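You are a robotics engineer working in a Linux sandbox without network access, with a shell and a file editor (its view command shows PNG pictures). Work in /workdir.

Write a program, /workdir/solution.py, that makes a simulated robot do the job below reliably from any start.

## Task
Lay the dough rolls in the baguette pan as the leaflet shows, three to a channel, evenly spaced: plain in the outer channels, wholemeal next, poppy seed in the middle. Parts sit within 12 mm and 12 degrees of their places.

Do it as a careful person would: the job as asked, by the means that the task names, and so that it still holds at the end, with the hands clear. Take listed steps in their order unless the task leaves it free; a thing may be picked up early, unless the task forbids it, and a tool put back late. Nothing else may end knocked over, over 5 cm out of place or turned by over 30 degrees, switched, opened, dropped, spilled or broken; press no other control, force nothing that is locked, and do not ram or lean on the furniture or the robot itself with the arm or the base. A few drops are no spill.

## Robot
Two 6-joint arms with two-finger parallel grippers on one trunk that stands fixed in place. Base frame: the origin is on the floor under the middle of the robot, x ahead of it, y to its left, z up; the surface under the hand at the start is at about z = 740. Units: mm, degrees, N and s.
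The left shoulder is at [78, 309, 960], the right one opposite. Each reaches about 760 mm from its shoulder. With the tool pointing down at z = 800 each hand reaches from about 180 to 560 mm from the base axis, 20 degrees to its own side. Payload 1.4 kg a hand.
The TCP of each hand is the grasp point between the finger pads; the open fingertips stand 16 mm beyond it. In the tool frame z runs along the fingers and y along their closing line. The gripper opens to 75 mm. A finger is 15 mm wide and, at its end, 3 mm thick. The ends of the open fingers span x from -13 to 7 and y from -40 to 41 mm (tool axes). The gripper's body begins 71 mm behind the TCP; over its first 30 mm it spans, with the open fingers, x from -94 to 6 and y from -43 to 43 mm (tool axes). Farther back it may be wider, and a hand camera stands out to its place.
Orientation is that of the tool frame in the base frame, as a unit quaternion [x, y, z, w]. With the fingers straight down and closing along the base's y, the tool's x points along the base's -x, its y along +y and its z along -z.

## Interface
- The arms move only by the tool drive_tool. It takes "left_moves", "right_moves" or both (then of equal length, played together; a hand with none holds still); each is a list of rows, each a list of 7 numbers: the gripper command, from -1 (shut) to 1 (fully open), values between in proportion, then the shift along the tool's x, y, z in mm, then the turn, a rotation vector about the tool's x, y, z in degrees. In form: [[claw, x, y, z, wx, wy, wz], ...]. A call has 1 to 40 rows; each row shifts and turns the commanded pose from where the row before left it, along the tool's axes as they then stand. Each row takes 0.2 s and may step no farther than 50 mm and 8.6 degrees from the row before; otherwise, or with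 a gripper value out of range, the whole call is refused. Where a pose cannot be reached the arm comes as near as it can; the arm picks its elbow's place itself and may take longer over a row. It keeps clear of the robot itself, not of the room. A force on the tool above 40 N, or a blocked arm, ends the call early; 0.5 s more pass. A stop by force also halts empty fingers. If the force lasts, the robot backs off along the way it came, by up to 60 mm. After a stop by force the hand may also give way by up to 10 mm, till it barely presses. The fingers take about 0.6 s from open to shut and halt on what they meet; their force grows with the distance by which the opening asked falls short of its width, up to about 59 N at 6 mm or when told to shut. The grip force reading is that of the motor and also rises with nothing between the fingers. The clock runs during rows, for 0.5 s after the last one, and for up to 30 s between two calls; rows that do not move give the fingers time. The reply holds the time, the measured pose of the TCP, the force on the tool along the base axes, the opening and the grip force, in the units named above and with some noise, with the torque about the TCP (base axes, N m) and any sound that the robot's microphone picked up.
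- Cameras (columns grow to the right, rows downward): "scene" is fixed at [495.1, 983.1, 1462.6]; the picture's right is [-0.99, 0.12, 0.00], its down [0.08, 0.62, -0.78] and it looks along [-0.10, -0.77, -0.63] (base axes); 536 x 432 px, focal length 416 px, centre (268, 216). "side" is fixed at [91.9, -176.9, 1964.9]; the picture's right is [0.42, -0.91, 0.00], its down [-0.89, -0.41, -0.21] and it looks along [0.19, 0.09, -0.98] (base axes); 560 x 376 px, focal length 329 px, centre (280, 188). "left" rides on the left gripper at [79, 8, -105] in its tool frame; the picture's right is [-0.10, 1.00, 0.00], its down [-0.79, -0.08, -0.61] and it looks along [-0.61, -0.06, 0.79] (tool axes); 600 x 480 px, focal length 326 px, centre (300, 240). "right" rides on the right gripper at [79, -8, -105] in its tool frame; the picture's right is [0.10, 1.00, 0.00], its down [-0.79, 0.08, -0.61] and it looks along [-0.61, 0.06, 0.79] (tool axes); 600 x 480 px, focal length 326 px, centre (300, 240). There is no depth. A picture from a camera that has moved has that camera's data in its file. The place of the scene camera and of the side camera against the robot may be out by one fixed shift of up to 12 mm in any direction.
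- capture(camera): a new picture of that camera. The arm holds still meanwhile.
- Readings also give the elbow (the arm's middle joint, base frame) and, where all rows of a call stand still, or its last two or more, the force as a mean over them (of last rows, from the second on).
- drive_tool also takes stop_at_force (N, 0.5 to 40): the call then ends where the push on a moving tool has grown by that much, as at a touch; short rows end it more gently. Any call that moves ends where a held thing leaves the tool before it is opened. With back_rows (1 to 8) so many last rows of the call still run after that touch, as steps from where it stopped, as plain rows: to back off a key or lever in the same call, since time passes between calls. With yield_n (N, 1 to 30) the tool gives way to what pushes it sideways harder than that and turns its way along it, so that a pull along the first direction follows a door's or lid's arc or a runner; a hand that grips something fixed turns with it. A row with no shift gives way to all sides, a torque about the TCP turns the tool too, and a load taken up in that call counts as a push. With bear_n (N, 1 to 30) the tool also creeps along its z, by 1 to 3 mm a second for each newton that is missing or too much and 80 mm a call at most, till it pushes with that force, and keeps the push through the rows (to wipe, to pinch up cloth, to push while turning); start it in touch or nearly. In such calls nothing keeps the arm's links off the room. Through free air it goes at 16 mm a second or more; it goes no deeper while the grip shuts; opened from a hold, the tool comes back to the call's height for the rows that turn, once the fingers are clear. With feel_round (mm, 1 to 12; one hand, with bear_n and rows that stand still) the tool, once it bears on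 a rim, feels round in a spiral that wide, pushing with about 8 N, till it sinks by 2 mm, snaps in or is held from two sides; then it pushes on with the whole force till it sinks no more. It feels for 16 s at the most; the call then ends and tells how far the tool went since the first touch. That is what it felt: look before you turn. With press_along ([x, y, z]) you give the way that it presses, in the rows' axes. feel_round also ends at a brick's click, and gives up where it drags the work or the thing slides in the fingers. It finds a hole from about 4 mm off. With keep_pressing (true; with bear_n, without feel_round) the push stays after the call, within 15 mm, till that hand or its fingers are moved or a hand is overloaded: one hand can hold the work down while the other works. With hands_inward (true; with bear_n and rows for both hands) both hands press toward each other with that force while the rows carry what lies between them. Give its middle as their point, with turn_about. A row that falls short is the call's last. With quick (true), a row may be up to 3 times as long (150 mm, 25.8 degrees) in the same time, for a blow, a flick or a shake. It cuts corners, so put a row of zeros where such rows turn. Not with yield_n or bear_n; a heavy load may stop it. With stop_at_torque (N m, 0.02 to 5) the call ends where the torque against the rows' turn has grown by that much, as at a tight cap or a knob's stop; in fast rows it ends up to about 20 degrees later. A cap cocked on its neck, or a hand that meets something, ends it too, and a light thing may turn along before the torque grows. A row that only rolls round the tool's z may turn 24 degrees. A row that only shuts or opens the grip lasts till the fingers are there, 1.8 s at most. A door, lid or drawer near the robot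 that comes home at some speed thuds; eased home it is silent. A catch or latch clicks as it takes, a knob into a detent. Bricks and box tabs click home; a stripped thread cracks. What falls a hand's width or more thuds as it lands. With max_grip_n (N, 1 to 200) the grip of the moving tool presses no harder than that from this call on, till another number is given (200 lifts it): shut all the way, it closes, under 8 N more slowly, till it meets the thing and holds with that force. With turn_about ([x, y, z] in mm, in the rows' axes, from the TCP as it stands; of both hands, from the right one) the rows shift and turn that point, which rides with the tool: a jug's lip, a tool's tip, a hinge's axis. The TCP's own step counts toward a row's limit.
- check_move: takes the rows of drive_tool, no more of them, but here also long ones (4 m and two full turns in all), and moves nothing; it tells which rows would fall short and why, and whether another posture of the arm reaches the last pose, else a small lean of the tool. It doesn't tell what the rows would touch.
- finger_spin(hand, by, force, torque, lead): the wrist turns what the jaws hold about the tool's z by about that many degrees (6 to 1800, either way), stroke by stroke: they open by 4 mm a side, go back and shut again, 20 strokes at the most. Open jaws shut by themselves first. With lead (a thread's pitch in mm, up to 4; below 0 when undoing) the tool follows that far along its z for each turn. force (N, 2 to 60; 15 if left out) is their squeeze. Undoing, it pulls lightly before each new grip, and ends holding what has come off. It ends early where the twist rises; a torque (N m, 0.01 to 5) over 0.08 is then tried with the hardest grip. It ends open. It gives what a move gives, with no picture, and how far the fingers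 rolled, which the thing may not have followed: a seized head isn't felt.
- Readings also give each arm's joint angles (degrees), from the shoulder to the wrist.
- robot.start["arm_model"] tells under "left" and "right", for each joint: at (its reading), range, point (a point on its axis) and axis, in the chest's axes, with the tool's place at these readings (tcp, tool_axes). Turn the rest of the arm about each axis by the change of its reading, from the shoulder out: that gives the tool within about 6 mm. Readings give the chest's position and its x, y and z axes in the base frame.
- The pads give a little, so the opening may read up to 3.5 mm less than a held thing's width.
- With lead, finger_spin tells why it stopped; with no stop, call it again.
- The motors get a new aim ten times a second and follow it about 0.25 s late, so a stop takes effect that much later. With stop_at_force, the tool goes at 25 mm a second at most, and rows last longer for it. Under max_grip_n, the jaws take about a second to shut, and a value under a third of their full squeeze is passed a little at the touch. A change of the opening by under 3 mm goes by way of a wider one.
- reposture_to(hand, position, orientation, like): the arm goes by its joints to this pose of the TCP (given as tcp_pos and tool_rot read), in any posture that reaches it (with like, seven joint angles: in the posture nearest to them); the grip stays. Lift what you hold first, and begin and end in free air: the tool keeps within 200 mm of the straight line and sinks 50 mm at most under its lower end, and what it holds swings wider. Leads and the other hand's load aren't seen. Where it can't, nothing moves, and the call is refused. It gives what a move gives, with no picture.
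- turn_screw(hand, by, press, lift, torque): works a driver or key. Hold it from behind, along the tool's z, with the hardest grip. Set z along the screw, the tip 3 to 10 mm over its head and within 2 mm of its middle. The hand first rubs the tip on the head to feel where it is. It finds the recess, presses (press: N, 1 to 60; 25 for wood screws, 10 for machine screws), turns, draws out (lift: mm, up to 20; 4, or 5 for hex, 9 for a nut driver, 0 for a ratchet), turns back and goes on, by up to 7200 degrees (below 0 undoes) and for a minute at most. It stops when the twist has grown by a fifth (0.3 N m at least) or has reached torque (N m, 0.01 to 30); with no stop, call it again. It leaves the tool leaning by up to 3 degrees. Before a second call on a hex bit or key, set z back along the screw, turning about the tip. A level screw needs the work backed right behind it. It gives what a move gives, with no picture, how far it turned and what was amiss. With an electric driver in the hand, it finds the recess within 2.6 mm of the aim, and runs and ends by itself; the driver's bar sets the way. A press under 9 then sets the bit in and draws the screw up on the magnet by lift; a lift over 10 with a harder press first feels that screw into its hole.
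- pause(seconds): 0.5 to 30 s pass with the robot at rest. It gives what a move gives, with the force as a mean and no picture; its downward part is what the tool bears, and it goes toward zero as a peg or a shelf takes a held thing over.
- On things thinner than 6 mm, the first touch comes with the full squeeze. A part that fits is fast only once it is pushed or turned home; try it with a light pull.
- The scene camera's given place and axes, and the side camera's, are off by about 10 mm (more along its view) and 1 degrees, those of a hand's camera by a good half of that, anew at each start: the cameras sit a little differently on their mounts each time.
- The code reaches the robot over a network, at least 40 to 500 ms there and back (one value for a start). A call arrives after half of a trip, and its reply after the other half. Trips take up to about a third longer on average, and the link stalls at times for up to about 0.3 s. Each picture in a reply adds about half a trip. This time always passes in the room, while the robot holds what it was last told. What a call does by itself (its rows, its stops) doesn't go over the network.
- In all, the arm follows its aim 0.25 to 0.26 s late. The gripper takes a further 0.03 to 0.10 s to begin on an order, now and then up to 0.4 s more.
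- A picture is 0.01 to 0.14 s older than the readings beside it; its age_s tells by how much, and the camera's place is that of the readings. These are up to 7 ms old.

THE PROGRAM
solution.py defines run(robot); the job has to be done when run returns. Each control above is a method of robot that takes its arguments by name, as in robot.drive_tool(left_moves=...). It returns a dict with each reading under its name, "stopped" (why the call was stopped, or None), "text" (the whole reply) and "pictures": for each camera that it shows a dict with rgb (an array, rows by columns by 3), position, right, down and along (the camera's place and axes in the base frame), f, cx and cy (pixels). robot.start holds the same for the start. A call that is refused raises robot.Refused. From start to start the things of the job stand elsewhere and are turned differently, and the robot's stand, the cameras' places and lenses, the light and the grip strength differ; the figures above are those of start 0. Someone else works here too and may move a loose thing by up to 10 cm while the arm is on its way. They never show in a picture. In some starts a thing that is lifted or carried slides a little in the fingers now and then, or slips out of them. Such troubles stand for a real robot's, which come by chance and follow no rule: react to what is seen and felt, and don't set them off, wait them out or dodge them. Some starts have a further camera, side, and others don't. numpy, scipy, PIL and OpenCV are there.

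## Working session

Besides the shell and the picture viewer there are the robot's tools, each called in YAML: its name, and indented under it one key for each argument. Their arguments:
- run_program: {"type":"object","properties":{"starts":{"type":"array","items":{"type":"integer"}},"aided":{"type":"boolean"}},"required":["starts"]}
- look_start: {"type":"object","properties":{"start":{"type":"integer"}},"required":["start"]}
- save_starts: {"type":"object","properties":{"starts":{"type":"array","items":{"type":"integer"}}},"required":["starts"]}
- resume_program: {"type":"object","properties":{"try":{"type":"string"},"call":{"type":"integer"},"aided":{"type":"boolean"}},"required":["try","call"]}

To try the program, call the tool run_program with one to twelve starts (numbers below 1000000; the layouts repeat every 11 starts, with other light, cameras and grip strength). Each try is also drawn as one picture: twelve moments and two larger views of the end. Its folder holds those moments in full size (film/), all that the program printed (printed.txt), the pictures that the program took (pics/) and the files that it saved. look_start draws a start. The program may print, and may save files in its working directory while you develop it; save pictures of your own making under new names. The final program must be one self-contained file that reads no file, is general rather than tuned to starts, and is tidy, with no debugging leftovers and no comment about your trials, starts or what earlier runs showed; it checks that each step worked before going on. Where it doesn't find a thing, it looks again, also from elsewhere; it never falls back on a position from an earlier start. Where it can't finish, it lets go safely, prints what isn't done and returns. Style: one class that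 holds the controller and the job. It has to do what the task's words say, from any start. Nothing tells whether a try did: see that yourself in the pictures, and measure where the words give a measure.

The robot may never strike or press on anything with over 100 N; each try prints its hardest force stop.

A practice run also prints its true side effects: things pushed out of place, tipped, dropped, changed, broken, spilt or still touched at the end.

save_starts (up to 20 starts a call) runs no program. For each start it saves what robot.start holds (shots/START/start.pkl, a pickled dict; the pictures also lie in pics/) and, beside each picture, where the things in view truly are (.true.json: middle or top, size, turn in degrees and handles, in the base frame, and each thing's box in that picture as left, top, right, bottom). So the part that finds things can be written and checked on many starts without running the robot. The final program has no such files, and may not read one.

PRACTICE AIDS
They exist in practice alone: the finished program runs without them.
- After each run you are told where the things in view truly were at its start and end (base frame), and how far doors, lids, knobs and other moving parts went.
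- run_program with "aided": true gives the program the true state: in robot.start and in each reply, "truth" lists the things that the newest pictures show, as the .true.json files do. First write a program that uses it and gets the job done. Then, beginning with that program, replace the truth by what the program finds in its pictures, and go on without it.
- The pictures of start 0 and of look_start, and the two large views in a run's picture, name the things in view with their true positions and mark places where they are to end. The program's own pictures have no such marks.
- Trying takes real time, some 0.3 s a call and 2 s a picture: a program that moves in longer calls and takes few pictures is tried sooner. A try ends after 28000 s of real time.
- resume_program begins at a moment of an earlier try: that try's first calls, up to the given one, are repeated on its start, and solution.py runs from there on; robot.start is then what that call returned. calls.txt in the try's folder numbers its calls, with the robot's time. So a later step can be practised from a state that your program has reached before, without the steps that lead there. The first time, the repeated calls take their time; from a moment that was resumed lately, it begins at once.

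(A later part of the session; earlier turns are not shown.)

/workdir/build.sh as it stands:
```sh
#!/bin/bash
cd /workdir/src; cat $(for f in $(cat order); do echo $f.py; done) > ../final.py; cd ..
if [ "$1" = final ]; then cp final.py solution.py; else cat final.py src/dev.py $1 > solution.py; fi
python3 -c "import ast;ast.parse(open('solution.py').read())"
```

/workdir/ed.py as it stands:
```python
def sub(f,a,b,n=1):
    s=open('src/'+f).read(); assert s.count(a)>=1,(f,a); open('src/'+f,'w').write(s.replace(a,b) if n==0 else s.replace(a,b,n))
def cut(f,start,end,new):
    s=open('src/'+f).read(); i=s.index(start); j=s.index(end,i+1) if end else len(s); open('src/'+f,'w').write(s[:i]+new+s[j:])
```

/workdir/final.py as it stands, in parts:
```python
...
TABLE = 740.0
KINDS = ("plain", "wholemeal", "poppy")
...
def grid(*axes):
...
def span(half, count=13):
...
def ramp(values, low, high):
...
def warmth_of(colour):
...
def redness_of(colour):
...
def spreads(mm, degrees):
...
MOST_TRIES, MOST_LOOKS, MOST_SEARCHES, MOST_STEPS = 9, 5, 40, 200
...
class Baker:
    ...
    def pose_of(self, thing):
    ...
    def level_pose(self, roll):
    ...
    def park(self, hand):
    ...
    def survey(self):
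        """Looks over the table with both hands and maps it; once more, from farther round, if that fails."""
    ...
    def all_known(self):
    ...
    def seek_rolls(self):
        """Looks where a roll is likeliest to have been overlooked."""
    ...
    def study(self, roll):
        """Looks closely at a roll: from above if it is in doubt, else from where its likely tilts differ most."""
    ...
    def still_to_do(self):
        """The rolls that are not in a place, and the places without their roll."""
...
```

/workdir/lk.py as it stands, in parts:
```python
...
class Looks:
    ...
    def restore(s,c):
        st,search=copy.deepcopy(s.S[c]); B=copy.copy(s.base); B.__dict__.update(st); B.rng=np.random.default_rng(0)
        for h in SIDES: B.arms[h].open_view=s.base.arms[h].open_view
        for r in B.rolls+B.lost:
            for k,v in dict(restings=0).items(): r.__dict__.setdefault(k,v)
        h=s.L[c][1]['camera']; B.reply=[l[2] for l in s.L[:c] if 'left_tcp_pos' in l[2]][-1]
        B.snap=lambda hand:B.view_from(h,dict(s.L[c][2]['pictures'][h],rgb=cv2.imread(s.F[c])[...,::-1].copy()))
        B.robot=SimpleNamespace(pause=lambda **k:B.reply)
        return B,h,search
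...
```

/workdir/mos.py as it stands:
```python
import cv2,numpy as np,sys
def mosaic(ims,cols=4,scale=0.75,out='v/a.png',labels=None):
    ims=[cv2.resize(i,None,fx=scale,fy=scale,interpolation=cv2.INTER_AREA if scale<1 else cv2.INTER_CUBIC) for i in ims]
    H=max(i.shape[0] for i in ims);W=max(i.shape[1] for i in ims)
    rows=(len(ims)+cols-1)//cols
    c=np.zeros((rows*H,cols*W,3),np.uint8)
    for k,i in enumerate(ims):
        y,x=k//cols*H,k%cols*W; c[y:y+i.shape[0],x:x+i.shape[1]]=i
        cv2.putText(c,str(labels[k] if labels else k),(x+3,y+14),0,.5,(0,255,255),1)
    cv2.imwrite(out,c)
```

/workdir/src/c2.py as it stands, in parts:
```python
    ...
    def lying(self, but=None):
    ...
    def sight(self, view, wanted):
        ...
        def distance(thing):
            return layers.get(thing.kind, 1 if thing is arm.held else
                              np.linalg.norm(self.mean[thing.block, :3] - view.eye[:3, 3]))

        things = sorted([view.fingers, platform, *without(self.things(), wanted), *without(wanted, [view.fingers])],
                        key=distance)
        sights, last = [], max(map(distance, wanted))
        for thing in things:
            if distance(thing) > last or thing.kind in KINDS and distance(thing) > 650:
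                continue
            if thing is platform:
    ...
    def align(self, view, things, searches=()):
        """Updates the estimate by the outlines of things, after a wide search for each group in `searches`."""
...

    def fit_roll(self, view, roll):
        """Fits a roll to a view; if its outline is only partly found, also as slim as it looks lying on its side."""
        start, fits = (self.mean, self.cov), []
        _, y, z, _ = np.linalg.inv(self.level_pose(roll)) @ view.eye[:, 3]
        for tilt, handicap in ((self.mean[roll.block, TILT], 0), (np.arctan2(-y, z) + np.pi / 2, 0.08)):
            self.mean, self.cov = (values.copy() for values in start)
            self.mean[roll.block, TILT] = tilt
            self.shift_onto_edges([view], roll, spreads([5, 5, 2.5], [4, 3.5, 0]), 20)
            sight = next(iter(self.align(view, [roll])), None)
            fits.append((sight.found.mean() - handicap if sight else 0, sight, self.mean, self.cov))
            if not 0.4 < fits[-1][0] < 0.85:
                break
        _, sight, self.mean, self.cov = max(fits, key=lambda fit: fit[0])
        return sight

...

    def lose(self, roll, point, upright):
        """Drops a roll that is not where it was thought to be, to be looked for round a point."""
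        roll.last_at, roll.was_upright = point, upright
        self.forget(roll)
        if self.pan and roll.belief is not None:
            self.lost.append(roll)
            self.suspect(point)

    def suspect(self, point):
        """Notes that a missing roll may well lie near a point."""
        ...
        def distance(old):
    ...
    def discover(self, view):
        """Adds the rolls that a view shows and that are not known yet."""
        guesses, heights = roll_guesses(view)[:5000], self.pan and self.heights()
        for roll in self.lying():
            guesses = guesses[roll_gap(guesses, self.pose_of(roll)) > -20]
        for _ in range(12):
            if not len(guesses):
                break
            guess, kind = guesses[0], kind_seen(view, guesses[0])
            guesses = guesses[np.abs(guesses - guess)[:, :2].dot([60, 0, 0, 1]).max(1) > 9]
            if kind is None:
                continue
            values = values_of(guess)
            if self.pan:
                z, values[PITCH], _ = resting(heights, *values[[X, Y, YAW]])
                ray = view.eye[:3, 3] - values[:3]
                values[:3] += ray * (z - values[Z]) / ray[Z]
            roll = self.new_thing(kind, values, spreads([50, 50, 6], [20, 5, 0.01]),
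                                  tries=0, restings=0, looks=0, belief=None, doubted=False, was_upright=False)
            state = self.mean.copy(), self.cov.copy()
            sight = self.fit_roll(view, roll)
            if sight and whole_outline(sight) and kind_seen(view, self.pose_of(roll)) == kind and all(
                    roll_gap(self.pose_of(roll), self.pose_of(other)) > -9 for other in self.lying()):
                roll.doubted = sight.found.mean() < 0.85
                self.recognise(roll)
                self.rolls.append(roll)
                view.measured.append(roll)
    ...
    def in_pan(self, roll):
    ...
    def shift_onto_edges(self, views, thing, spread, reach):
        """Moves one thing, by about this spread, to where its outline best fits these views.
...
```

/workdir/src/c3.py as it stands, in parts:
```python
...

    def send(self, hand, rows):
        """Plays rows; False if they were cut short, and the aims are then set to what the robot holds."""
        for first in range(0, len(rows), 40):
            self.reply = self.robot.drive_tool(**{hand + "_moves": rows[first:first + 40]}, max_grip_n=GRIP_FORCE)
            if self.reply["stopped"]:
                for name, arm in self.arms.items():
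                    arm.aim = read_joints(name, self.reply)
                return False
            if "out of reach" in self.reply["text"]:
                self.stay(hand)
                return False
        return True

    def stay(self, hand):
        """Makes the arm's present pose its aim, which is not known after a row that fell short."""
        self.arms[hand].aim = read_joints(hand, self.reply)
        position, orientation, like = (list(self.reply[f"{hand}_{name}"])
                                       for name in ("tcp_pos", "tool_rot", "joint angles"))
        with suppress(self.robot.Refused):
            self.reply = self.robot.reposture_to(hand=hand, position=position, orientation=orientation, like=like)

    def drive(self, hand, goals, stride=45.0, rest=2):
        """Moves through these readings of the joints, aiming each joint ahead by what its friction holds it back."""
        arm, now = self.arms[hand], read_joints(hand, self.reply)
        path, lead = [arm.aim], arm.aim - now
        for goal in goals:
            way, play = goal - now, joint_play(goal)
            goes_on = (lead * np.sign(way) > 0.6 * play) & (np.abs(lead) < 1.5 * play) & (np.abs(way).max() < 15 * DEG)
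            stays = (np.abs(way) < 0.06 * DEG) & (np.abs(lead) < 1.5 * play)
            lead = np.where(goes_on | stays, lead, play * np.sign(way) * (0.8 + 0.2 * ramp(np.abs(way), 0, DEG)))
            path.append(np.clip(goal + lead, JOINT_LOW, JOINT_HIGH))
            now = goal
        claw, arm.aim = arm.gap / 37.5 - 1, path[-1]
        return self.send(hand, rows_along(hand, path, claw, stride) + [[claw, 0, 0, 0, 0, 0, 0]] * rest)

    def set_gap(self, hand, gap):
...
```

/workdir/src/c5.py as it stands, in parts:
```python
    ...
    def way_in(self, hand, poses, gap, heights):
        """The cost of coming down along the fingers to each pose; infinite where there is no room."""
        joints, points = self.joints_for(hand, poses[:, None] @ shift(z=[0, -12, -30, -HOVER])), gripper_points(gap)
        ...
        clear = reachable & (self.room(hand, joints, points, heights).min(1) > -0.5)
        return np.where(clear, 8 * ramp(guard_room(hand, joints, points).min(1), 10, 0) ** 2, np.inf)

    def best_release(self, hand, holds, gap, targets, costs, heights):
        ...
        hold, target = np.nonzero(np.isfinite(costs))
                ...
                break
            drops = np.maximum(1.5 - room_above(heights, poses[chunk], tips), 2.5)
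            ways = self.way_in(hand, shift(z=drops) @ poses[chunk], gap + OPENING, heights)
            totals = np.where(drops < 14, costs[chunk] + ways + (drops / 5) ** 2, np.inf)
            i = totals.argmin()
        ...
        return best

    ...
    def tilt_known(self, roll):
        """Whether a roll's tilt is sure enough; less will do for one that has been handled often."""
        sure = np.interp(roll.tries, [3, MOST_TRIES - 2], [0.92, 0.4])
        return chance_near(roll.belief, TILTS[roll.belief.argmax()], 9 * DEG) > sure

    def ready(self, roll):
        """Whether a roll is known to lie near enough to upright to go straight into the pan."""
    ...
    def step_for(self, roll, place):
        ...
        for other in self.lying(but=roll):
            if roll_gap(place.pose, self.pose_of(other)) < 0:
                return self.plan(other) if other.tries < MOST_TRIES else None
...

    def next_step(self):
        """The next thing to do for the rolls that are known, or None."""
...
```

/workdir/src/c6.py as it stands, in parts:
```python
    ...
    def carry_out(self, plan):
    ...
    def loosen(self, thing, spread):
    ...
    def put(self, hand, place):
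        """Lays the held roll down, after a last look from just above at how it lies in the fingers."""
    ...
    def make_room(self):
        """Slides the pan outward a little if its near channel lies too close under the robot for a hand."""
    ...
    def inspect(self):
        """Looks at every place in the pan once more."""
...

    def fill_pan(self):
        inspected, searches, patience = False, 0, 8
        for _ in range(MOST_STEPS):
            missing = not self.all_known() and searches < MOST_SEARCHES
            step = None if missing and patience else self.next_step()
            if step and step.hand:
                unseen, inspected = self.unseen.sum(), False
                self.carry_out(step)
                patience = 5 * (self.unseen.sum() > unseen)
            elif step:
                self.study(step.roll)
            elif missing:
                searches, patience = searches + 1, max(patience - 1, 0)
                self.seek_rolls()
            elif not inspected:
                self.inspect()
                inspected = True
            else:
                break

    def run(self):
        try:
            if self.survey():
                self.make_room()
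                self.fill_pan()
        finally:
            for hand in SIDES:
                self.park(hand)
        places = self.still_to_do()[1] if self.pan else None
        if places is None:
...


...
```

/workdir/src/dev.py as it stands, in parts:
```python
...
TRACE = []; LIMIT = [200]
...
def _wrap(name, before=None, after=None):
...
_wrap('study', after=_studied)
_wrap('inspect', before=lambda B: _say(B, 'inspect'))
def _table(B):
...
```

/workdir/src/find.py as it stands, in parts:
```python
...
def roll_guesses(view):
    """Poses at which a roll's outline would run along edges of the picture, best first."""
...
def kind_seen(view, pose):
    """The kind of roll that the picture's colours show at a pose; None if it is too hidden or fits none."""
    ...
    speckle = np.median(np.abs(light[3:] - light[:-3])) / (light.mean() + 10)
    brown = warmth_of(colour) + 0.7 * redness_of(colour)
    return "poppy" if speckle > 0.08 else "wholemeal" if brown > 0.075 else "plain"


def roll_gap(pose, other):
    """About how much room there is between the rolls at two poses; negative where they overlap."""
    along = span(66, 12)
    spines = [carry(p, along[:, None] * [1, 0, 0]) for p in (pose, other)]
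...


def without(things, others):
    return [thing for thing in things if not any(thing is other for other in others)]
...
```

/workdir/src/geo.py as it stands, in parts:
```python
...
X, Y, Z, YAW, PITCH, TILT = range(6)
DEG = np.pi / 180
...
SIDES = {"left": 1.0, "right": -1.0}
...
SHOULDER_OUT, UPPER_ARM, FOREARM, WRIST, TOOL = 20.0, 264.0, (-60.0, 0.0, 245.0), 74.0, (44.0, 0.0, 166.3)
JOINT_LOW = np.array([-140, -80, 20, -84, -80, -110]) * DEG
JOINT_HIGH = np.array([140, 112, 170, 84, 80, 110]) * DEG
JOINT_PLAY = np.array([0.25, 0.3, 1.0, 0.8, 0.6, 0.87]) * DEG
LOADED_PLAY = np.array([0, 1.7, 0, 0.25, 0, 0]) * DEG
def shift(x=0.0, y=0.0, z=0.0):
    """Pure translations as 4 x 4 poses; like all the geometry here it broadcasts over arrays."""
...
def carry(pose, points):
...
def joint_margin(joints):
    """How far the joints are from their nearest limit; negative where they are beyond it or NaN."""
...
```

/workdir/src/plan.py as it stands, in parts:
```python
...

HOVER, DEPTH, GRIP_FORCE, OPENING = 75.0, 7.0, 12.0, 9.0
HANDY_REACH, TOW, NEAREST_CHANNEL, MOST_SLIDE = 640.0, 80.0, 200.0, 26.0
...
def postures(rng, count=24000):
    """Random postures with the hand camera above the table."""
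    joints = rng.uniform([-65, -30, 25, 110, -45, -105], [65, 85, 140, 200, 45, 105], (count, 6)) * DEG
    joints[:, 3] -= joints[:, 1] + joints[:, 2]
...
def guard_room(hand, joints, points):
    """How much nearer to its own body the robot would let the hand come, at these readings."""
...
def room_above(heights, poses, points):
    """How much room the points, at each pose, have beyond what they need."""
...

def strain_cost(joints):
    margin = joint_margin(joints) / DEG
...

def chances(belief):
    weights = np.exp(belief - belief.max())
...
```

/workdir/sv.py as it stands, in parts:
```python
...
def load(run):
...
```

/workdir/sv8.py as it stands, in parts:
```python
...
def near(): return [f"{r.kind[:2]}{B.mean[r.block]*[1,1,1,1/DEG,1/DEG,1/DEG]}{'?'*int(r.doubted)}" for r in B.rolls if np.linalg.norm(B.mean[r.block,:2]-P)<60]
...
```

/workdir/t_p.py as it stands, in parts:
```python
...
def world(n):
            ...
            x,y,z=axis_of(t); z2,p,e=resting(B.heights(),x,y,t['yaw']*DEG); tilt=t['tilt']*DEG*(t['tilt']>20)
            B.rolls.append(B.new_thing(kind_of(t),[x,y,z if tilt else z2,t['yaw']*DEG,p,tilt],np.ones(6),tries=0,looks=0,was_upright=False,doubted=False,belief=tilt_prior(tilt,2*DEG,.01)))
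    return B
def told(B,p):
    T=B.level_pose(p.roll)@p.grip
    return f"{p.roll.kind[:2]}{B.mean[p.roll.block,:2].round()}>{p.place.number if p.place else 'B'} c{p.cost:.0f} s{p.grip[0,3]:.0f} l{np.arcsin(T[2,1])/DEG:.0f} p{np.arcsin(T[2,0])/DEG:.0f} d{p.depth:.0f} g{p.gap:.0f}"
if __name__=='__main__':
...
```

```bash
cd /workdir && cat > fin.py <<'E'
"""fin.py RUN... : last true state of each roll in the pan (aided runs)"""
exec(open('off.py').read())
rows=[]
for run in sorted(sum((glob.glob(f'runs/{a}*') for a in sys.argv[1:]),[])):
    if not os.path.exists(run+'/trace.txt'): continue
    L=pickle.load(open(run+'/log.pkl','rb')); last={}; pan=None
    for n,k,r in L:
        for t in r.get('truth',[]):
            if 'pan' in t['name']: pan=t
        for t in r.get('truth',[]):
            if 'roll' in t['name'] and pan:
                d=np.array(t['centre'])-pan['centre']
                if abs(d[1])<290 and abs(d[0])<200 and t['centre'][2]<765: last[round(d[0]/78),round(d[1]/190)]=((d[0]+39)%78-39,t['tilt'],t['centre'][2],(t['yaw']-pan['yaw']+90)%180-90,(d[1]+95)%190-95)
    rows+=last.values(); print(run,len(last),'tilts',sorted(v[1] for v in last.values()))
A=np.array(rows); print(len(A))
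for a in sorted(set(np.round(A[:,0]))): print(a, sorted(A[np.round(A[:,0])==a,1].astype(int).tolist()))
print('yaw',np.percentile(np.abs(A[:,3]),[50,90,100]),'along',np.percentile(np.abs(A[:,4]),[50,90,100]))
E
python3 fin.py 018 019 020 021 022 023
```

```text
runs/018_start0 14 tilts [2, 2, 3, 5, 5, 5, 6, 7, 7, 8, 8, 9, 11, 12]
runs/018_start5 5 tilts [5, 8, 8, 12, 13]
runs/019_start3 12 tilts [2, 2, 5, 5, 6, 6, 7, 8, 8, 9, 10, 15]
runs/019_start6 14 tilts [2, 3, 4, 5, 6, 6, 7, 8, 8, 9, 9, 10, 11, 12]
runs/021_start1 11 tilts [2, 3, 3, 5, 5, 6, 7, 8, 10, 13, 16]
runs/021_start3 12 tilts [2, 3, 4, 5, 5, 5, 7, 8, 8, 8, 10, 10]
runs/023_start1 13 tilts [2, 2, 4, 4, 4, 5, 6, 7, 9, 10, 10, 12, 15]
runs/023_start3 15 tilts [3, 6, 6, 8, 8, 8, 8, 8, 9, 9, 10, 12, 12, 13, 20]
96
-3.0 [6]
-2.0 [2, 3, 5, 5, 5, 8, 9, 12]
-1.0 [2, 2, 2, 2, 3, 3, 3, 4, 4, 5, 5, 5, 5, 5, 6, 6, 6, 7, 8, 8, 8, 8, 8, 8, 8, 8, 8, 8, 9, 10, 10, 10, 12, 13, 20]
0.0 [2, 4, 4, 4, 5, 7, 7, 8, 13, 15, 15, 16]
1.0 [2, 2, 3, 3, 5, 5, 5, 6, 6, 6, 7, 7, 7, 8, 8, 8, 8, 9, 9, 9, 9, 10, 10, 10, 10, 10, 11, 11, 12, 12, 12, 12, 13]
2.0 [2, 5, 6, 6, 7, 8, 9]
yaw [1. 3. 8.] along [ 2.   5.5 12. ]
```

```bash
cd /workdir && cat >> rel.py <<'E'
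if os.environ.get('ALL'):
    for r in sorted(rows,key=lambda r:(r[3],r[5])): print('dr%.0f T%d>%d x%.0f>%.0f l%.0f'%(r[3],r[5],r[6],r[4],r[7],r[1]),end='; ')
E
ALL=1 python3 rel.py 018 019 020 021 022 023 | tail -n 5
```

```text
021_start1 lean 24 pitch 21 drop 6 across -2 T 2 -> T 11 across -2 dy 0
lean [(0, 75, 7.0), (6, 8, 8.2), (12, 4, 7.8), (18, 8, 7.5), (24, 1, 2.0)]
drop [(-5, 3, 4.3), (2, 8, 5.0), (3, 17, 6.4), (4, 45, 7.6), (6, 23, 8.0)]
across [(0, 42, 6.5), (1, 34, 6.9), (2, 16, 8.6), (3, 2, 4.5), (4, 2, 15.0)]
dr1 T1>2 x-1>-1 l-4; dr1 T1>3 x0>1 l-1; dr1 T1>8 x1>-1 l-0; dr2 T1>5 x0>1 l7; dr2 T1>8 x0>1 l0; dr2 T1>5 x0>-1 l-1; dr2 T1>5 x0>1 l1; dr2 T1>4 x-1>0 l2; dr2 T2>9 x0>1 l3; dr2 T3>2 x1>2 l27; dr2 T6>2 x-2>0 l-0; dr3 T0>7 x-1>-1 l3; dr3 T1>8 x1>-1 l-1; dr3 T1>3 x1>2 l6; dr3 T1>7 x-1>-2 l3; dr3 T1>3 x0>0 l3; dr3 T1>2 x0>2 l-1; dr3 T2>5 x0>-2 l1; dr3 T2>6 x0>1 l3; dr3 T2>7 x0>-1 l-19; dr3 T3>10 x-1>1 l2; dr3 T3>9 x0>-1 l-2; dr3 T3>8 x0>-1 l-5; dr3 T3>5 x1>2 l2; dr3 T3>5 x0>-1 l-22; dr3 T4>4 x-2>-2 l-11; dr3 T4>3 x-3>-1 l-20; dr3 T9>17 x1>0 l0; dr4 T0>7 x0>-1 l-1; dr4 T1>5 x-1>-1 l0; dr4 T1>6 x0>1 l6; dr4 T1>3 x-2>-1 l-0; dr4 T1>8 x-1>-1 l3; dr4 T1>7 x0>1 l1; dr4 T1>10 x0>1 l1; dr4 T1>7 x1>2 l-3; dr4 T1>5 x-1>-2 l-1; dr4 T1>3 x1>1 l8; dr4 T1>6 x2>2 l-22; dr4 T2>12 x-2>1 l-8; dr4 T2>5 x0>0 l2; dr4 T2>7 x-2>0 l5; dr4 T2>6 x0>1 l-0; dr4 T2>6 x0>-1 l3; dr4 T2>6 x0>-1 l1; dr4 T2>10 x5>1 l-1; dr4 T2>9 x-1>1 l3; dr4 T3>10 x0>-1 l-11; dr4 T3>12 x-1>-2 l-2; dr4 T3>12 x1>-1 l2; dr4 T4>14 x1>1 l3; dr4 T4>8 x-1>0 l0; dr4 T6>12 x0>1 l0; dr5 T0>5 x0>-1 l-1; dr5 T1>7 x0>1 l-4; dr5 T1>2 x-1>-1 l-5; dr5 T1>6 x1>-1 l-5; dr5 T1>10 x0>1 l-1; dr5 T2>2 x0>1 l-1; dr5 T2>4 x0>-1 l11; dr5 T2>11 x0>1 l1; dr5 T2>7 x0>2 l-4; dr5 T2>6 x1>2 l-2; dr5 T2>10 x0>-1 l-4; dr5 T2>6 x0>-1 l-22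; dr5 T3>5 x0>1 l-5; dr5 T3>8 x-2>-2 l3; dr5 T3>10 x-2>1 l-4; dr5 T3>5 x0>0 l-0; dr5 T3>20 x-4>-1 l20; dr5 T4>6 x-3>-3 l3; dr5 T4>2 x1>-1 l23; dr5 T5>13 x2>-1 l-17; dr6 T0>2 x-1>-1 l13; dr6 T1>8 x-1>1 l-2; dr6 T1>8 x0>2 l-1; dr6 T1>8 x0>-2 l-5; dr6 T1>8 x0>-1 l-15; dr6 T2>10 x-1>1 l-2; dr6 T2>11 x-2>-2 l24; dr6 T2>5 x-2>-1 l2; dr6 T3>7 x0>1 l3; dr6 T3>8 x2>-1 l-15; dr6 T4>15 x-2>0 l7; dr6 T4>6 x-1>-1 l-4; dr6 T4>3 x0>-1 l3; dr6 T5>13 x2>0 l9; dr7 T0>10 x-1>1 l3; dr7 T1>8 x0>1 l3; dr7 T2>7 x-1>1 l-5; dr7 T3>3 x-1>-1 l4; dr7 T6>16 x2>1 l3; dr8 T0>9 x-1>1 l3; dr8 T3>6 x0>1 l4; dr8 T4>8 x1>1 l3; dr10 T4>4 x-2>-1 l1; dr28 T16>57 x0>-21 l6; 
```

```bash
cd /workdir && cat > rel2.py <<'E'
exec(open('off.py').read())
rows=[]
for run in sorted(sum((glob.glob(f'runs/{a}*') for a in sys.argv[1:]),[])):
    if not os.path.exists(run+'/trace.txt'): continue
    L=[l for l in pickle.load(open(run+'/log.pkl','rb')) if l[0]=='drive_tool' and 'truth' in l[2]]
    for i,((n0,k0,a),(n,k,b),(_,_,c)) in enumerate(zip(L,L[1:],L[2:])):
        h='left' if 'left_moves' in k else 'right'
        if a[h+'_gripper_force']>5 and 16<a[h+'_finger_gap']<37 and b[h+'_finger_gap']>a[h+'_finger_gap']+5:
            p=np.array(a[h+'_tcp_pos']); near=lambda r:min((t for t in r['truth'] if 'roll' in t['name']),key=lambda t:np.linalg.norm(t['centre']-p))
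            pan=[t for t in a['truth'] if 'pan' in t['name']]
            if not pan: continue
            t0=near(a); d=np.array(t0['centre'])-pan[0]['centre']
            if abs(d[1])>290 or abs(d[0])>200: continue
            later=[t for l in L[i+3:] for t in l[2]['truth'] if 'roll' in t['name'] and np.linalg.norm(np.array(t['centre'])-t0['centre'])<15]
            rows.append((t0['centre'][2]-761,t0['tilt'],near(b)['tilt'],near(c)['tilt'],*(later[j]['tilt'] if later else -1 for j in (min(3,len(later)-1),-1)),a[h+'_force'][2]))
A=np.array(rows); A=A[A[:,1]<12]; print(len(A),'mean',A.mean(0))
print('; '.join('d%d %d>%d>%d>%d>%d'%tuple(r[:6]) for r in A[np.lexsort((A[:,1],A[:,0]))]))
E
python3 rel2.py 021 022 023
```

```text
50 mean [4.6 2.4 7.6 7.4 7.4 7.6 0.7]
d2 1>5>5>5>5; d2 1>4>4>4>4; d2 6>2>2>2>2; d3 0>7>7>7>8; d3 1>7>7>7>8; d3 1>3>3>3>4; d3 1>2>2>2>2; d3 3>5>5>5>5; d3 3>5>5>5>5; d3 4>4>4>4>3; d3 4>2>3>3>4; d3 9>17>17>17>16; d4 0>7>7>7>8; d4 1>5>5>5>5; d4 1>3>3>3>3; d4 1>5>6>6>6; d4 2>5>5>5>5; d4 2>7>7>7>7; d4 2>6>6>6>7; d4 2>6>6>6>7; d4 2>6>6>6>6; d4 2>11>10>10>10; d4 2>9>9>9>9; d4 3>12>12>12>12; d4 3>12>12>12>12; d4 4>8>8>8>8; d5 1>6>6>6>8; d5 1>10>10>10>10; d5 2>10>10>10>10; d5 2>6>6>6>6; d5 3>8>8>8>9; d5 3>10>10>10>10; d5 3>5>5>5>4; d5 3>19>20>20>20; d5 4>6>6>6>6; d5 4>6>2>2>2; d5 5>13>13>13>13; d6 0>5>2>2>2; d6 1>8>8>8>8; d6 1>4>8>8>8; d6 2>18>11>11>10; d6 2>5>5>5>5; d6 3>8>8>8>8; d6 4>3>3>3>3; d6 5>13>13>13>13; d7 0>10>10>10>12; d7 1>8>8>8>8; d7 6>16>16>16>15; d8 0>9>9>9>9; d8 4>8>8>8>10
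```

```bash
cd /workdir && cat > e20.py <<'E'
from ed import *
# 1
cut('c3.py','    def send(','    def stay(','''    def send(self, hand, rows):
        """Plays rows; False if they were cut short."""
        for first in range(0, len(rows), 40):
            self.reply = self.robot.drive_tool(**{hand + "_moves": rows[first:first + 40]}, max_grip_n=GRIP_FORCE)
            halted = SIDES if self.reply["stopped"] else [hand] * ("out of reach" in self.reply["text"])
            for name in halted:
                self.stay(name)
            if halted:
                return False
        return True

''')
sub('c3.py','which is not known after a row that fell short','which is not known after rows that were cut short')
# 2
sub('geo.py','[-140, -80, 20, -84, -80, -110]','[-140, -80, 31, -84, -80, -110]')
sub('c3.py','np.clip(goal + lead, JOINT_LOW, JOINT_HIGH)','goal + lead')
# 3
cut('find.py','    brown = warmth_of(colour) + 0.7','\n\ndef roll_gap','''    brown = warmth_of(colour) + 0.25 * redness_of(colour) - 0.05 * np.log((colour.mean() + 1) / view.grey)
    if speckle > 0.06:
        return "poppy" if speckle > 0.1 else None
    return "wholemeal" if brown > 0.085 else "plain" if brown < 0.05 else None
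''')
# 4
cut('c2.py','    def fit_roll(','    def lose(','''    def fit_roll(self, view, roll, may_turn=True):
        """Fits a roll to a view; if its outline is only partly found, also as slim as it looks lying on its side."""
        start, fits = (self.mean, self.cov), []
        _, y, z, _ = np.linalg.inv(self.level_pose(roll)) @ view.eye[:, 3]
        for tilt, handicap in ((self.mean[roll.block, TILT], 0), (np.arctan2(-y, z) + np.pi / 2, 0.08)):
            self.mean, self.cov = (values.copy() for values in start)
            self.mean[roll.block, TILT] = tilt
            self.shift_onto_edges([view], roll, spreads([5, 5, 2.5], [4, 3.5, 0]), 20)
            sight = next(iter(self.align(view, [roll])), None)
            fits.append((sight.found.mean() - handicap if sight else 0, sight, self.mean, self.cov))
            if not (may_turn and 0.4 < fits[-1][0] < 0.85):
                break
        _, sight, self.mean, self.cov = max(fits, key=lambda fit: fit[0])
        return sight

    def review(self, view, sight):
        """Fits a roll anew if its outline was not found; doubts it if that fails, and drops it in a good view.

        Outlines show less well in the pan, so a roll that was laid there is given up less soon."""
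        roll, found = sight.thing, sight.found.mean()
        upright = roll.belief is not None and self.ready(roll)
        laid = upright and self.in_pan(roll)
        if found < 0.75:
            mean, cov = self.mean.copy(), self.cov.copy()
            self.loosen(roll, spreads([8, 8, 3], [5, 4, 0]))
            anew = self.fit_roll(view, roll, may_turn=not laid)
            if anew and anew.share > 0.55 and anew.found.mean() > max(0.8, found + 0.2):
                found = anew.found.mean()
                if roll.belief is not None and abs(self.mean[roll.block, TILT] - mean[roll.block, TILT]) > DEG:
                    roll.belief = np.maximum(roll.belief, roll.belief.max() - 3)
            else:
                self.mean, self.cov = mean, cov
        absent = found < 0.3 or kind_seen(view, self.pose_of(roll)) not in (None, roll.kind)
        roll.doubted = absent or found < (0.4 if roll.kind == "poppy" else 0.55)
        good_view = sight.share > 0.75 and sight.range < 330
        roll.strikes = (roll.strikes + good_view) * roll.doubted
        if good_view and roll.strikes >= (3 if laid and not absent else 1):
            self.lose(roll, self.mean[roll.block, :3].copy(), upright)

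''')
sub('c2.py','tries=0, restings=0, looks=0, belief=None, doubted=False, was_upright=False)','tries=0, restings=0, looks=0, strikes=0, belief=None, doubted=False, was_upright=False)')
# 5
sub('c2.py','''        guesses, heights = roll_guesses(view)[:5000], self.pan and self.heights()
        for roll in self.lying():
            guesses = guesses[roll_gap(guesses, self.pose_of(roll)) > -20]
''','''        def apart(poses, roll):
            return poses[shared_length(poses, self.pose_of(roll)) < (0.4 if self.lost else 0.05)]

        guesses, heights = roll_guesses(view)[:5000], self.pan and self.heights(self.lying() if self.lost else ())
        for roll in self.lying():
            guesses = apart(guesses, roll)
''')
sub('c2.py','guesses = guesses[roll_gap(guesses, self.pose_of(roll)) > -20]','guesses = apart(guesses, roll)')
sub('find.py','def without(','''def shared_length(poses, other):
    """The share of a roll's length, at each of these poses, that is over another roll."""
    x, y, _ = np.moveaxis(carry(np.linalg.inv(other) @ poses, grid(span(66, 12), [0], [0])), -1, 0)
    return ((np.abs(y) < 14) & (np.abs(x) < 66)).mean(-1)


def lies_on(upper, lower):
    return roll_gap(upper, shift(z=15) @ lower) < min(roll_gap(upper, lower), 0) - 8


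def without(''')
sub('c2.py','''            return layers.get(thing.kind, 1 if thing is arm.held else
                              np.linalg.norm(self.mean[thing.block, :3] - view.eye[:3, 3]))

        things = sorted([view.fingers, platform, *without(self.things(), wanted), *without(wanted, [view.fingers])],
                        key=distance)
        sights, last = [], max(map(distance, wanted))
        for thing in things:
            if distance(thing) > last or thing.kind in KINDS and distance(thing) > 650:
''','''            middle = self.mean[thing.block, :3]
            return layers.get(thing.kind, 1 if thing is arm.held else
                              np.linalg.norm(middle - view.eye[:3, 3]) - 3 * np.clip(middle[Z] - TABLE - 27, 0, 25))

        things = sorted([view.fingers, platform, *without(self.things(), wanted), *without(wanted, [view.fingers])],
                        key=distance)
        sights, last = [], max(map(distance, wanted))
        for thing in things:
            if distance(thing) > last or thing.kind in KINDS and distance(thing) > 650:
''')
sub('c5.py','if roll_gap(place.pose, self.pose_of(other)) < 0:','if roll_gap(place.pose, self.pose_of(other)) < 0 or lies_on(self.pose_of(other), self.pose_of(roll)):')
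cut('c6.py','    def fill_pan(','    def run(','''    def fill_pan(self):
        """Looks for missing rolls for a while, does what can be done, and ends after an inspection finds no more."""
        inspected, searches, patience = False, 0, 8
        for _ in range(MOST_STEPS):
            step = None if patience and not self.all_known() else self.next_step()
            if step and step.hand:
                unseen, inspected = self.unseen.sum(), False
                self.carry_out(step)
                patience = 4 * (self.unseen.sum() > unseen)
            elif step:
                self.study(step.roll)
            elif patience and not self.all_known():
                patience -= 1
                self.seek_rolls()
            elif searches < MOST_SEARCHES and not self.all_known():
                for roll in self.lost if searches % 8 == 0 else []:
                    self.suspect(roll.last_at)
                searches += 1
                self.seek_rolls()
            elif not inspected:
                self.inspect()
                inspected = True
            else:
                break

''')
# 6
sub('c5.py','''less will do for one that has been handled often."""
        sure = np.interp(roll.tries, [3, MOST_TRIES - 2], [0.92, 0.4])''','''less will do for one that is in hand or has been handled often."""
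        sure = np.interp(roll.tries, [3, MOST_TRIES - 2], [0.92, 0.4]) - 0.12 * bool(without([roll], self.lying()))''')
# 7
sub('c5.py','''            drops = np.maximum(1.5 - room_above(heights, poses[chunk], tips), 2.5)
            ways = self.way_in(hand, shift(z=drops) @ poses[chunk], gap + OPENING, heights)
            totals = np.where(drops < 14, costs[chunk] + ways + (drops / 5) ** 2, np.inf)''','''            drops = np.maximum(-1.5 - room_above(heights, poses[chunk], tips), 0)
            ways = self.way_in(hand, shift(z=drops + 2.5) @ poses[chunk], gap + OPENING, heights)
            totals = np.where(drops < 11, costs[chunk] + ways + (drops / 4) ** 2 + drops / 4, np.inf)''')
sub('plan.py','75.0, 7.0, 12.0, 9.0','75.0, 6.5, 12.0, 9.0')
E
python3 e20.py && sed -i 's/tries=0,looks=0,was/tries=0,restings=0,strikes=0,looks=0,was/' t_p.py && sed -i 's/dict(restings=0)/dict(restings=0,strikes=0)/' lk.py && ./build.sh && (python3 t_p.py 0 1 2 3 5 & python3 t_p.py 6 8 9 10; wait)
```

```text
6 3 000111222333444 po[756. 384.]>B c47 s42 l24 p-36 d6 g54; wh[ 709. -418.]>B c60 s-5 l28 p-28 d3 g54 LEFT [] []
8 2 000111222333444 po[689. 525.]>6 c15 s38 l28 p7 d4 g52; po[ 702. -423.]>7 c13 s-29 l-20 p22 d5 g46; wh[763. 471.]>B c50 s-49 l52 p-15 d2 g49 LEFT [] []
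9 3 000111222333444 po[716. 366.]>8 c12 s-42 l4 p-35 d6 g54; pl[692. 491.]>B c11 s-18 l20 p-31 d6 g55 LEFT [] []
10 4 00011122333444 po[763. 244.]>B c22 s43 l8 p-43 d6 g54; wh[767. 439.]>B c52 s-38 l-48 p-5 d1 g52 LEFT [array([ 774., -457.])] [7]
0 2 000111222333444 po[664. 514.]>6 c11 s-12 l-28 p-0 d4 g54; wh[727. 319.]>B c30 s-27 l-32 p-14 d4 g54 LEFT [] []
1 3 000111222333444 pl[ 586. -327.]>2 c13 s29 l-24 p-22 d5 g54; po[753. 596.]>B c21 s-69 l28 p-40 d6 g44TOW; po[679. 565.]>B c38 s-30 l4 p-40 d6 g54; wh[ 726. -346.]>11 c19 s-42 l-24 p-26 d6 g54; pl[758. 391.]>B c18 s33 l-36 p-31 d2 g54 LEFT [] []
2 2 000111222333444 pl[665. 553.]>0 c14 s27 l24 p15 d4 g54; po[739. 366.]>B c12 s18 l-20 p-37 d6 g54 LEFT [] []
3 5 000111222333444 wh[683. 465.]>3 c11 s-14 l-28 p-7 d4 g55; wh[ 675. -294.]>5 c10 s40 l12 p-23 d6 g55; wh[ 195. -386.]>10 c17 s-24 l20 p-0 d6 g46; wh[666. 326.]>B c15 s7 l-12 p-31 d6 g46 LEFT [] []
5 3 000111222333444 wh[742. 440.]>B c44 s0 l44 p-0 d1 g54 LEFT [] []
```

```bash
cd /workdir && cat > e21.py <<'E'
from ed import *
sub('geo.py','[-140, -80, 31, -84, -80, -110]','[-140, -80, 21, -84, -80, -110]')
sub('geo.py','JOINT_PLAY =','ELBOW, STEADY_ELBOW = 2, 33 * DEG\nJOINT_PLAY =')
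sub('plan.py','[-65, -30, 25, 110','[-65, -30, 36, 110')
cut('plan.py','def strain_cost(','def chances(','''def stretch_cost(joints):
    """The cost of an arm so straight that it wavers."""
    return 30 * ramp(joints[..., ELBOW], STEADY_ELBOW + DEG, JOINT_LOW[ELBOW])


def strain_cost(joints):
    margin = joint_margin(joints) / DEG
    return np.where(margin > 2.0, 6 / np.maximum(margin, 1) + stretch_cost(joints), np.inf)


''')
sub('c5.py','''        return np.where(clear, 8 * ramp(guard_room(hand, joints, points).min(1), 10, 0) ** 2, np.inf)''','''        costs = 8 * ramp(guard_room(hand, joints, points).min(1), 10, 0) ** 2 + stretch_cost(joints).mean(1)
        return np.where(clear, costs, np.inf)''')
sub('c3.py','''        claw, arm.aim = arm.gap / 37.5 - 1, path[-1]
''','''        claw, arm.aim = arm.gap / 37.5 - 1, path[-1]
        rest += 6 * (np.array(path)[:, ELBOW].min() < STEADY_ELBOW)
''')
E
python3 e21.py && sed -i 's/ g{p.gap:.0f}"/ g{p.gap:.0f} e{B.joints_for(p.hand,T)[2]\/DEG:.0f}"/' t_p.py && ./build.sh && (python3 t_p.py 0 1 2 3 5 & python3 t_p.py 6 8 9 10; wait)
```

```text
6 3 000111222333444 po[756. 384.]>B c47 s42 l24 p-36 d6 g54 e42; wh[ 709. -418.]>B c59 s5 l28 p-21 d3 g54 e36 LEFT [] []
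8 2 000111222333444 po[689. 525.]>6 c15 s38 l28 p7 d4 g52 e39; po[ 702. -423.]>7 c13 s-29 l-20 p22 d5 g46 e36; wh[763. 471.]>B c49 s-49 l52 p-15 d2 g49 e38 LEFT [] []
9 3 000111222333444 po[716. 366.]>8 c11 s-30 l8 p-35 d6 g54 e35; pl[692. 491.]>B c10 s-18 l20 p-31 d6 g55 e36 LEFT [] []
10 3 000111222333444 po[ 774. -457.]>B c78 s34 l36 p-31 d0 g52 e32; po[763. 244.]>B c21 s43 l8 p-43 d6 g54 e36; wh[767. 439.]>B c51 s-14 l-48 p-5 d-1 g52 e35 LEFT [] []
0 2 000111222333444 po[664. 514.]>6 c11 s-12 l-28 p-0 d4 g54 e42; wh[727. 319.]>B c29 s-27 l-32 p-14 d4 g54 e39 LEFT [] []
1 3 000111222333444 pl[ 586. -327.]>2 c12 s17 l-24 p-22 d4 g54 e94; po[753. 596.]>B c20 s-69 l28 p-40 d6 g47 e35TOW; po[679. 565.]>B c38 s-30 l4 p-40 d6 g54 e40; wh[ 726. -346.]>11 c19 s-42 l-24 p-26 d6 g54 e34; pl[758. 391.]>B c17 s33 l-36 p-31 d2 g54 e35 LEFT [] []
2 2 000111222333444 pl[665. 553.]>0 c14 s27 l24 p15 d4 g54 e44; po[739. 366.]>B c12 s18 l-20 p-37 d6 g54 e38 LEFT [] []
3 5 000111222333444 wh[683. 465.]>3 c12 s-14 l-28 p-7 d4 g55 e38; wh[ 675. -294.]>5 c10 s40 l12 p-23 d6 g55 e44; wh[ 195. -386.]>10 c17 s-24 l20 p-0 d6 g46 e146; wh[666. 326.]>B c14 s19 l-12 p-31 d6 g54 e34 LEFT [] []
5 3 000111222333444 wh[742. 440.]>B c43 s-22 l40 p-6 d2 g54 e34 LEFT [] []
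```

```bash
cd /workdir && cat > e22.py <<'E'
from ed import *
cut('c6.py','    def run(self):','        places = self.still_to_do()','''    def clear_away(self, hand):
        """Lays down a roll that is still in the fingers and takes the hand clear."""
        if self.arms[hand].held:
            self.put(hand, None)
        self.park(hand)

    def run(self):
        troubles = (self.robot.Refused, ArithmeticError, ValueError)
        try:
            if self.survey():
                self.make_room()
                self.fill_pan()
        except troubles as trouble:
            print("Stopped early:", trouble)
        for hand in sorted(SIDES, key=lambda name: not self.arms[name].held):
            with suppress(*troubles):
                self.clear_away(hand)
''')
sub('dev.py','''_wrap('inspect',''','''def _guard(name):
    f = getattr(Baker, name)
    def g(self, *a):
        try: return f(self, *a)
        except Exception: TRACE.append(_tb.format_exc()); raise
    setattr(Baker, name, g)
for _n in ('survey', 'make_room', 'fill_pan', 'clear_away'): _guard(_n)
_wrap('inspect',''')
E
python3 e22.py && ./build.sh && cat replay.py | head -40
```

```text
import os,pickle,sys
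os.environ['OMP_NUM_THREADS']=os.environ['OPENBLAS_NUM_THREADS']='1'
import cv2
def files(run):
    import glob
    L=pickle.load(open(run+'/log.pkl','rb')); F=sorted((f for f in glob.glob(run+'/pics/*.png') if '/000_' not in f),key=lambda f:int(f.split('/')[-1].split('_')[0]))
    return dict(zip([i for i,l in enumerate(L) if l[0]=='capture'],F))
class Done(BaseException): pass
class Replay:
    replay=True
    class Refused(Exception): pass
    def __init__(s,run,upto=None):
        s.L=pickle.load(open(run+'/log.pkl','rb')); s.start=s.L[0][2]; s.i=0; s.files=files(run); s.upto=upto or len(s.L)-1
    def __getattr__(s,name):
        def call(**kw):
            if s.i>=s.upto: raise Done()
            s.i+=1; n,k,r=s.L[s.i]
            if n!=name: print('diverged at',s.i); raise Done()
            if 'refused' in r: raise s.Refused(r['refused'])
            for c,p in r.get('pictures',{}).items(): p['rgb']=cv2.imread(s.files[s.i])[...,::-1].copy()
            return r
        return call
def replay(run,upto=None,code=None):
    """Replays a run up to a call with its own code; returns the namespace."""
    G={}; src=open(code or run+'/solution.py').read()
    exec(compile(src,'sol','exec'),G); G['Baker'].run=lambda B:(B.survey() and (B.make_room(),B.fill_pan()))
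    try: G['run'](Replay(run,upto))
    except Done: pass
    return G
```

run_program:
  starts: [17,21,19,12]
  aided: true

```text
start 17: the program ran to its end; ended at 1188 s after 492 calls; force stops 1, the hardest at 40 N; side effects: none; picture: runs/025_start17/film.png
truly, at the start (base frame, mm): five channel baguette pan middle [380.0, -55.0, 757.0], turned -90.0 degrees; plain dough roll middle [266.0, 400.0, 767.0], turned -86.0 degrees; poppy seed dough roll middle [325.0, 401.0, 767.0], turned -89.0 degrees; wholemeal dough roll middle [383.0, 408.0, 767.0], turned -86.0 degrees; plain dough roll middle [441.0, 413.0, 767.0], turned -87.0 degrees; wholemeal dough roll middle [500.0, 407.0, 767.0], turned -88.0 degrees; wholemeal dough roll middle [558.0, 414.0, 767.0], turned -89.0 degrees; plain dough roll middle [617.0, 417.0, 767.0], turned -88.0 degrees; poppy seed dough roll middle [756.0, 384.0, 759.0], turned 144.0 degrees; wholemeal dough roll middle [200.0, -530.0, 767.0], turned 77.0 degrees; plain dough roll middle [275.0, -474.0, 767.0], turned -87.0 degrees; plain dough roll middle [333.0, -469.0, 767.0], turned -91.0 degrees; poppy seed dough roll middle [392.0, -473.0, 767.0], turned -91.0 degrees; wholemeal dough roll middle [709.0, -418.0, 752.0], turned 111.0 degrees; plain dough roll middle [509.0, -470.0, 767.0], turned -88.0 degrees; wholemeal dough roll middle [568.0, -471.0, 767.0], turned -89.0 degrees
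truly, at the end (base frame, mm): five channel baguette pan middle [381.0, -55.0, 757.0], turned -90.0 degrees; plain dough roll middle [226.0, -56.0, 761.0], turned 90.0 degrees; poppy seed dough roll middle [381.0, 132.0, 761.0], turned 90.0 degrees; wholemeal dough roll middle [304.0, 132.0, 761.0], turned 88.0 degrees; plain dough roll middle [226.0, 134.0, 761.0], turned 89.0 degrees; wholemeal dough roll middle [460.0, -55.0, 761.0], turned 87.0 degrees; wholemeal dough roll middle [459.0, 137.0, 761.0], turned 90.0 degrees; plain dough roll middle [535.0, 129.0, 761.0], turned -91.0 degrees; poppy seed dough roll middle [757.0, 385.0, 759.0], turned 144.0 degrees; wholemeal dough roll middle [304.0, -246.0, 761.0], turned 90.0 degrees; plain dough roll middle [536.0, -58.0, 761.0], turned -90.0 degrees; plain dough roll middle [536.0, -246.0, 761.0], turned -91.0 degrees; poppy seed dough roll middle [380.0, -247.0, 761.0], turned -91.0 degrees; wholemeal dough roll middle [302.0, -57.0, 758.0], turned -86.0 degrees; plain dough roll middle [224.0, -248.0, 761.0], turned -89.0 degrees; wholemeal dough roll middle [458.0, -246.0, 761.0], turned -90.0 degrees
Not done: no roll lies right in channel 3 at 0 mm

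start 21: the program ran to its end; ended at 794 s after 437 calls; force stops 0; side effects: none; picture: runs/025_start21/film.png
truly, at the start (base frame, mm): five channel baguette pan middle [430.0, -55.0, 757.0], turned -90.0 degrees; plain dough roll middle [241.0, 423.0, 767.0], turned 79.0 degrees; poppy seed dough roll middle [323.0, 364.0, 767.0], turned -92.0 degrees; wholemeal dough roll middle [382.0, 367.0, 767.0], turned -90.0 degrees; plain dough roll middle [440.0, 369.0, 767.0], turned -90.0 degrees; wholemeal dough roll middle [669.0, 421.0, 767.0], turned -96.0 degrees; wholemeal dough roll middle [767.0, 439.0, 756.0], turned 100.0 degrees; plain dough roll middle [583.0, 349.0, 767.0], turned 110.0 degrees; poppy seed dough roll middle [763.0, 244.0, 759.0], turned 159.0 degrees; wholemeal dough roll middle [278.0, -504.0, 767.0], turned -88.0 degrees; plain dough roll middle [337.0, -500.0, 767.0], turned -87.0 degrees; plain dough roll middle [395.0, -495.0, 767.0], turned -91.0 degrees; poppy seed dough roll middle [774.0, -457.0, 752.0], turned 118.0 degrees; wholemeal dough roll middle [463.0, -462.0, 767.0], turned 79.0 degrees; plain dough roll middle [576.0, -476.0, 767.0], turned 88.0 degrees; wholemeal dough roll middle [630.0, -496.0, 767.0], turned -89.0 degrees
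truly, at the end (base frame, mm): five channel baguette pan middle [431.0, -55.0, 757.0], turned -90.0 degrees; plain dough roll middle [273.0, 134.0, 761.0], turned -92.0 degrees; poppy seed dough roll middle [430.0, 137.0, 761.0], turned -91.0 degrees; wholemeal dough roll middle [354.0, 134.0, 761.0], turned 90.0 degrees; plain dough roll middle [276.0, -56.0, 761.0], turned 90.0 degrees; wholemeal dough roll middle [507.0, 133.0, 761.0], turned -93.0 degrees; wholemeal dough roll middle [352.0, -53.0, 761.0], turned -90.0 degrees; plain dough roll middle [589.0, 137.0, 761.0], turned 86.0 degrees; poppy seed dough roll middle [432.0, -51.0, 761.0], turned 89.0 degrees; wholemeal dough roll middle [351.0, -245.0, 761.0], turned -92.0 degrees; plain dough roll middle [274.0, -247.0, 761.0], turned -91.0 degrees; plain dough roll middle [586.0, -243.0, 761.0], turned -91.0 degrees; poppy seed dough roll middle [432.0, -245.0, 759.0], turned 90.0 degrees; wholemeal dough roll middle [508.0, -55.0, 761.0], turned -90.0 degrees; plain dough roll middle [586.0, -59.0, 761.0], turned -92.0 degrees; wholemeal dough roll middle [508.0, -242.0, 761.0], turned -90.0 degrees
All rolls lie in their places.

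start 19: the program ran to its end; ended at 821 s after 441 calls; force stops 2, the hardest at 40 N; side effects: none; picture: runs/025_start19/film.png
truly, at the start (base frame, mm): five channel baguette pan middle [430.0, 95.0, 757.0], turned -90.0 degrees; plain dough roll middle [261.0, 525.0, 767.0], turned 79.0 degrees; poppy seed dough roll middle [339.0, 500.0, 767.0], turned -88.0 degrees; wholemeal dough roll middle [397.0, 538.0, 767.0], turned -91.0 degrees; plain dough roll middle [459.0, 524.0, 767.0], turned -91.0 degrees; wholemeal dough roll middle [514.0, 528.0, 767.0], turned -92.0 degrees; wholemeal dough roll middle [763.0, 471.0, 756.0], turned 106.0 degrees; plain dough roll middle [631.0, 529.0, 767.0], turned -92.0 degrees; poppy seed dough roll middle [689.0, 525.0, 767.0], turned -92.0 degrees; wholemeal dough roll middle [275.0, -364.0, 767.0], turned -92.0 degrees; plain dough roll middle [334.0, -363.0, 767.0], turned -91.0 degrees; plain dough roll middle [393.0, -362.0, 767.0], turned -95.0 degrees; poppy seed dough roll middle [702.0, -423.0, 767.0], turned -75.0 degrees; wholemeal dough roll middle [509.0, -415.0, 767.0], turned 90.0 degrees; plain dough roll middle [568.0, -375.0, 767.0], turned -92.0 degrees; wholemeal dough roll middle [618.0, -446.0, 767.0], turned 91.0 degrees
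truly, at the end (base frame, mm): five channel baguette pan middle [434.0, 96.0, 757.0], turned -90.0 degrees; plain dough roll middle [281.0, 288.0, 761.0], turned 89.0 degrees; poppy seed dough roll middle [435.0, 96.0, 761.0], turned 89.0 degrees; wholemeal dough roll middle [512.0, 283.0, 761.0], turned -91.0 degrees; plain dough roll middle [589.0, 98.0, 761.0], turned -92.0 degrees; wholemeal dough roll middle [513.0, 99.0, 761.0], turned 91.0 degrees; wholemeal dough roll middle [357.0, 287.0, 761.0], turned -90.0 degrees; plain dough roll middle [590.0, 278.0, 761.0], turned -92.0 degrees; poppy seed dough roll middle [436.0, 285.0, 761.0], turned 89.0 degrees; wholemeal dough roll middle [356.0, -92.0, 761.0], turned 88.0 degrees; plain dough roll middle [278.0, -93.0, 761.0], turned 89.0 degrees; plain dough roll middle [279.0, 99.0, 761.0], turned 89.0 degrees; poppy seed dough roll middle [435.0, -97.0, 761.0], turned 85.0 degrees; wholemeal dough roll middle [355.0, 91.0, 761.0], turned -91.0 degrees; plain dough roll middle [588.0, -99.0, 761.0], turned -90.0 degrees; wholemeal dough roll middle [512.0, -95.0, 761.0], turned 89.0 degrees
Not done: no roll lies right in channel 1 at 190 mm

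start 12: the program ran to its end; ended at 1066 s after 515 calls; force stops 0; side effects: none; picture: runs/025_start12/film.png
truly, at the start (base frame, mm): five channel baguette pan middle [429.0, 85.0, 757.0], turned -90.0 degrees; plain dough roll middle [277.0, 560.0, 767.0], turned -94.0 degrees; poppy seed dough roll middle [335.0, 554.0, 767.0], turned -96.0 degrees; wholemeal dough roll middle [394.0, 553.0, 767.0], turned -94.0 degrees; plain dough roll middle [453.0, 551.0, 767.0], turned -94.0 degrees; wholemeal dough roll middle [510.0, 538.0, 767.0], turned -95.0 degrees; wholemeal dough roll middle [569.0, 537.0, 767.0], turned -96.0 degrees; plain dough roll middle [758.0, 391.0, 756.0], turned -159.0 degrees; poppy seed dough roll middle [753.0, 596.0, 762.0], turned 17.0 degrees; wholemeal dough roll middle [274.0, -361.0, 767.0], turned -87.0 degrees; plain dough roll middle [332.0, -356.0, 767.0], turned -86.0 degrees; plain dough roll middle [390.0, -350.0, 767.0], turned -90.0 degrees; poppy seed dough roll middle [449.0, -352.0, 767.0], turned -90.0 degrees; wholemeal dough roll middle [507.0, -344.0, 767.0], turned -88.0 degrees; plain dough roll middle [586.0, -327.0, 767.0], turned -104.0 degrees; wholemeal dough roll middle [726.0, -346.0, 766.0], turned 9.0 degrees
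truly, at the end (base frame, mm): five channel baguette pan middle [429.0, 85.0, 757.0], turned -90.0 degrees; plain dough roll middle [273.0, 276.0, 761.0], turned -92.0 degrees; poppy seed dough roll middle [429.0, 273.0, 761.0], turned -91.0 degrees; wholemeal dough roll middle [352.0, 278.0, 761.0], turned -90.0 degrees; plain dough roll middle [585.0, 274.0, 761.0], turned -91.0 degrees; wholemeal dough roll middle [509.0, 85.0, 761.0], turned 88.0 degrees; wholemeal dough roll middle [508.0, 272.0, 761.0], turned -91.0 degrees; plain dough roll middle [275.0, 90.0, 761.0], turned 88.0 degrees; poppy seed dough roll middle [428.0, 83.0, 761.0], turned -91.0 degrees; wholemeal dough roll middle [351.0, -106.0, 761.0], turned 89.0 degrees; plain dough roll middle [273.0, -104.0, 761.0], turned 89.0 degrees; plain dough roll middle [582.0, -108.0, 761.0], turned -94.0 degrees; poppy seed dough roll middle [429.0, -104.0, 761.0], turned 89.0 degrees; wholemeal dough roll middle [507.0, -106.0, 761.0], turned 88.0 degrees; plain dough roll middle [584.0, 81.0, 761.0], turned -91.0 degrees; wholemeal dough roll middle [726.0, -346.0, 765.0], turned 9.0 degrees
Not done: no roll lies right in channel 4 at 0 mm
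```

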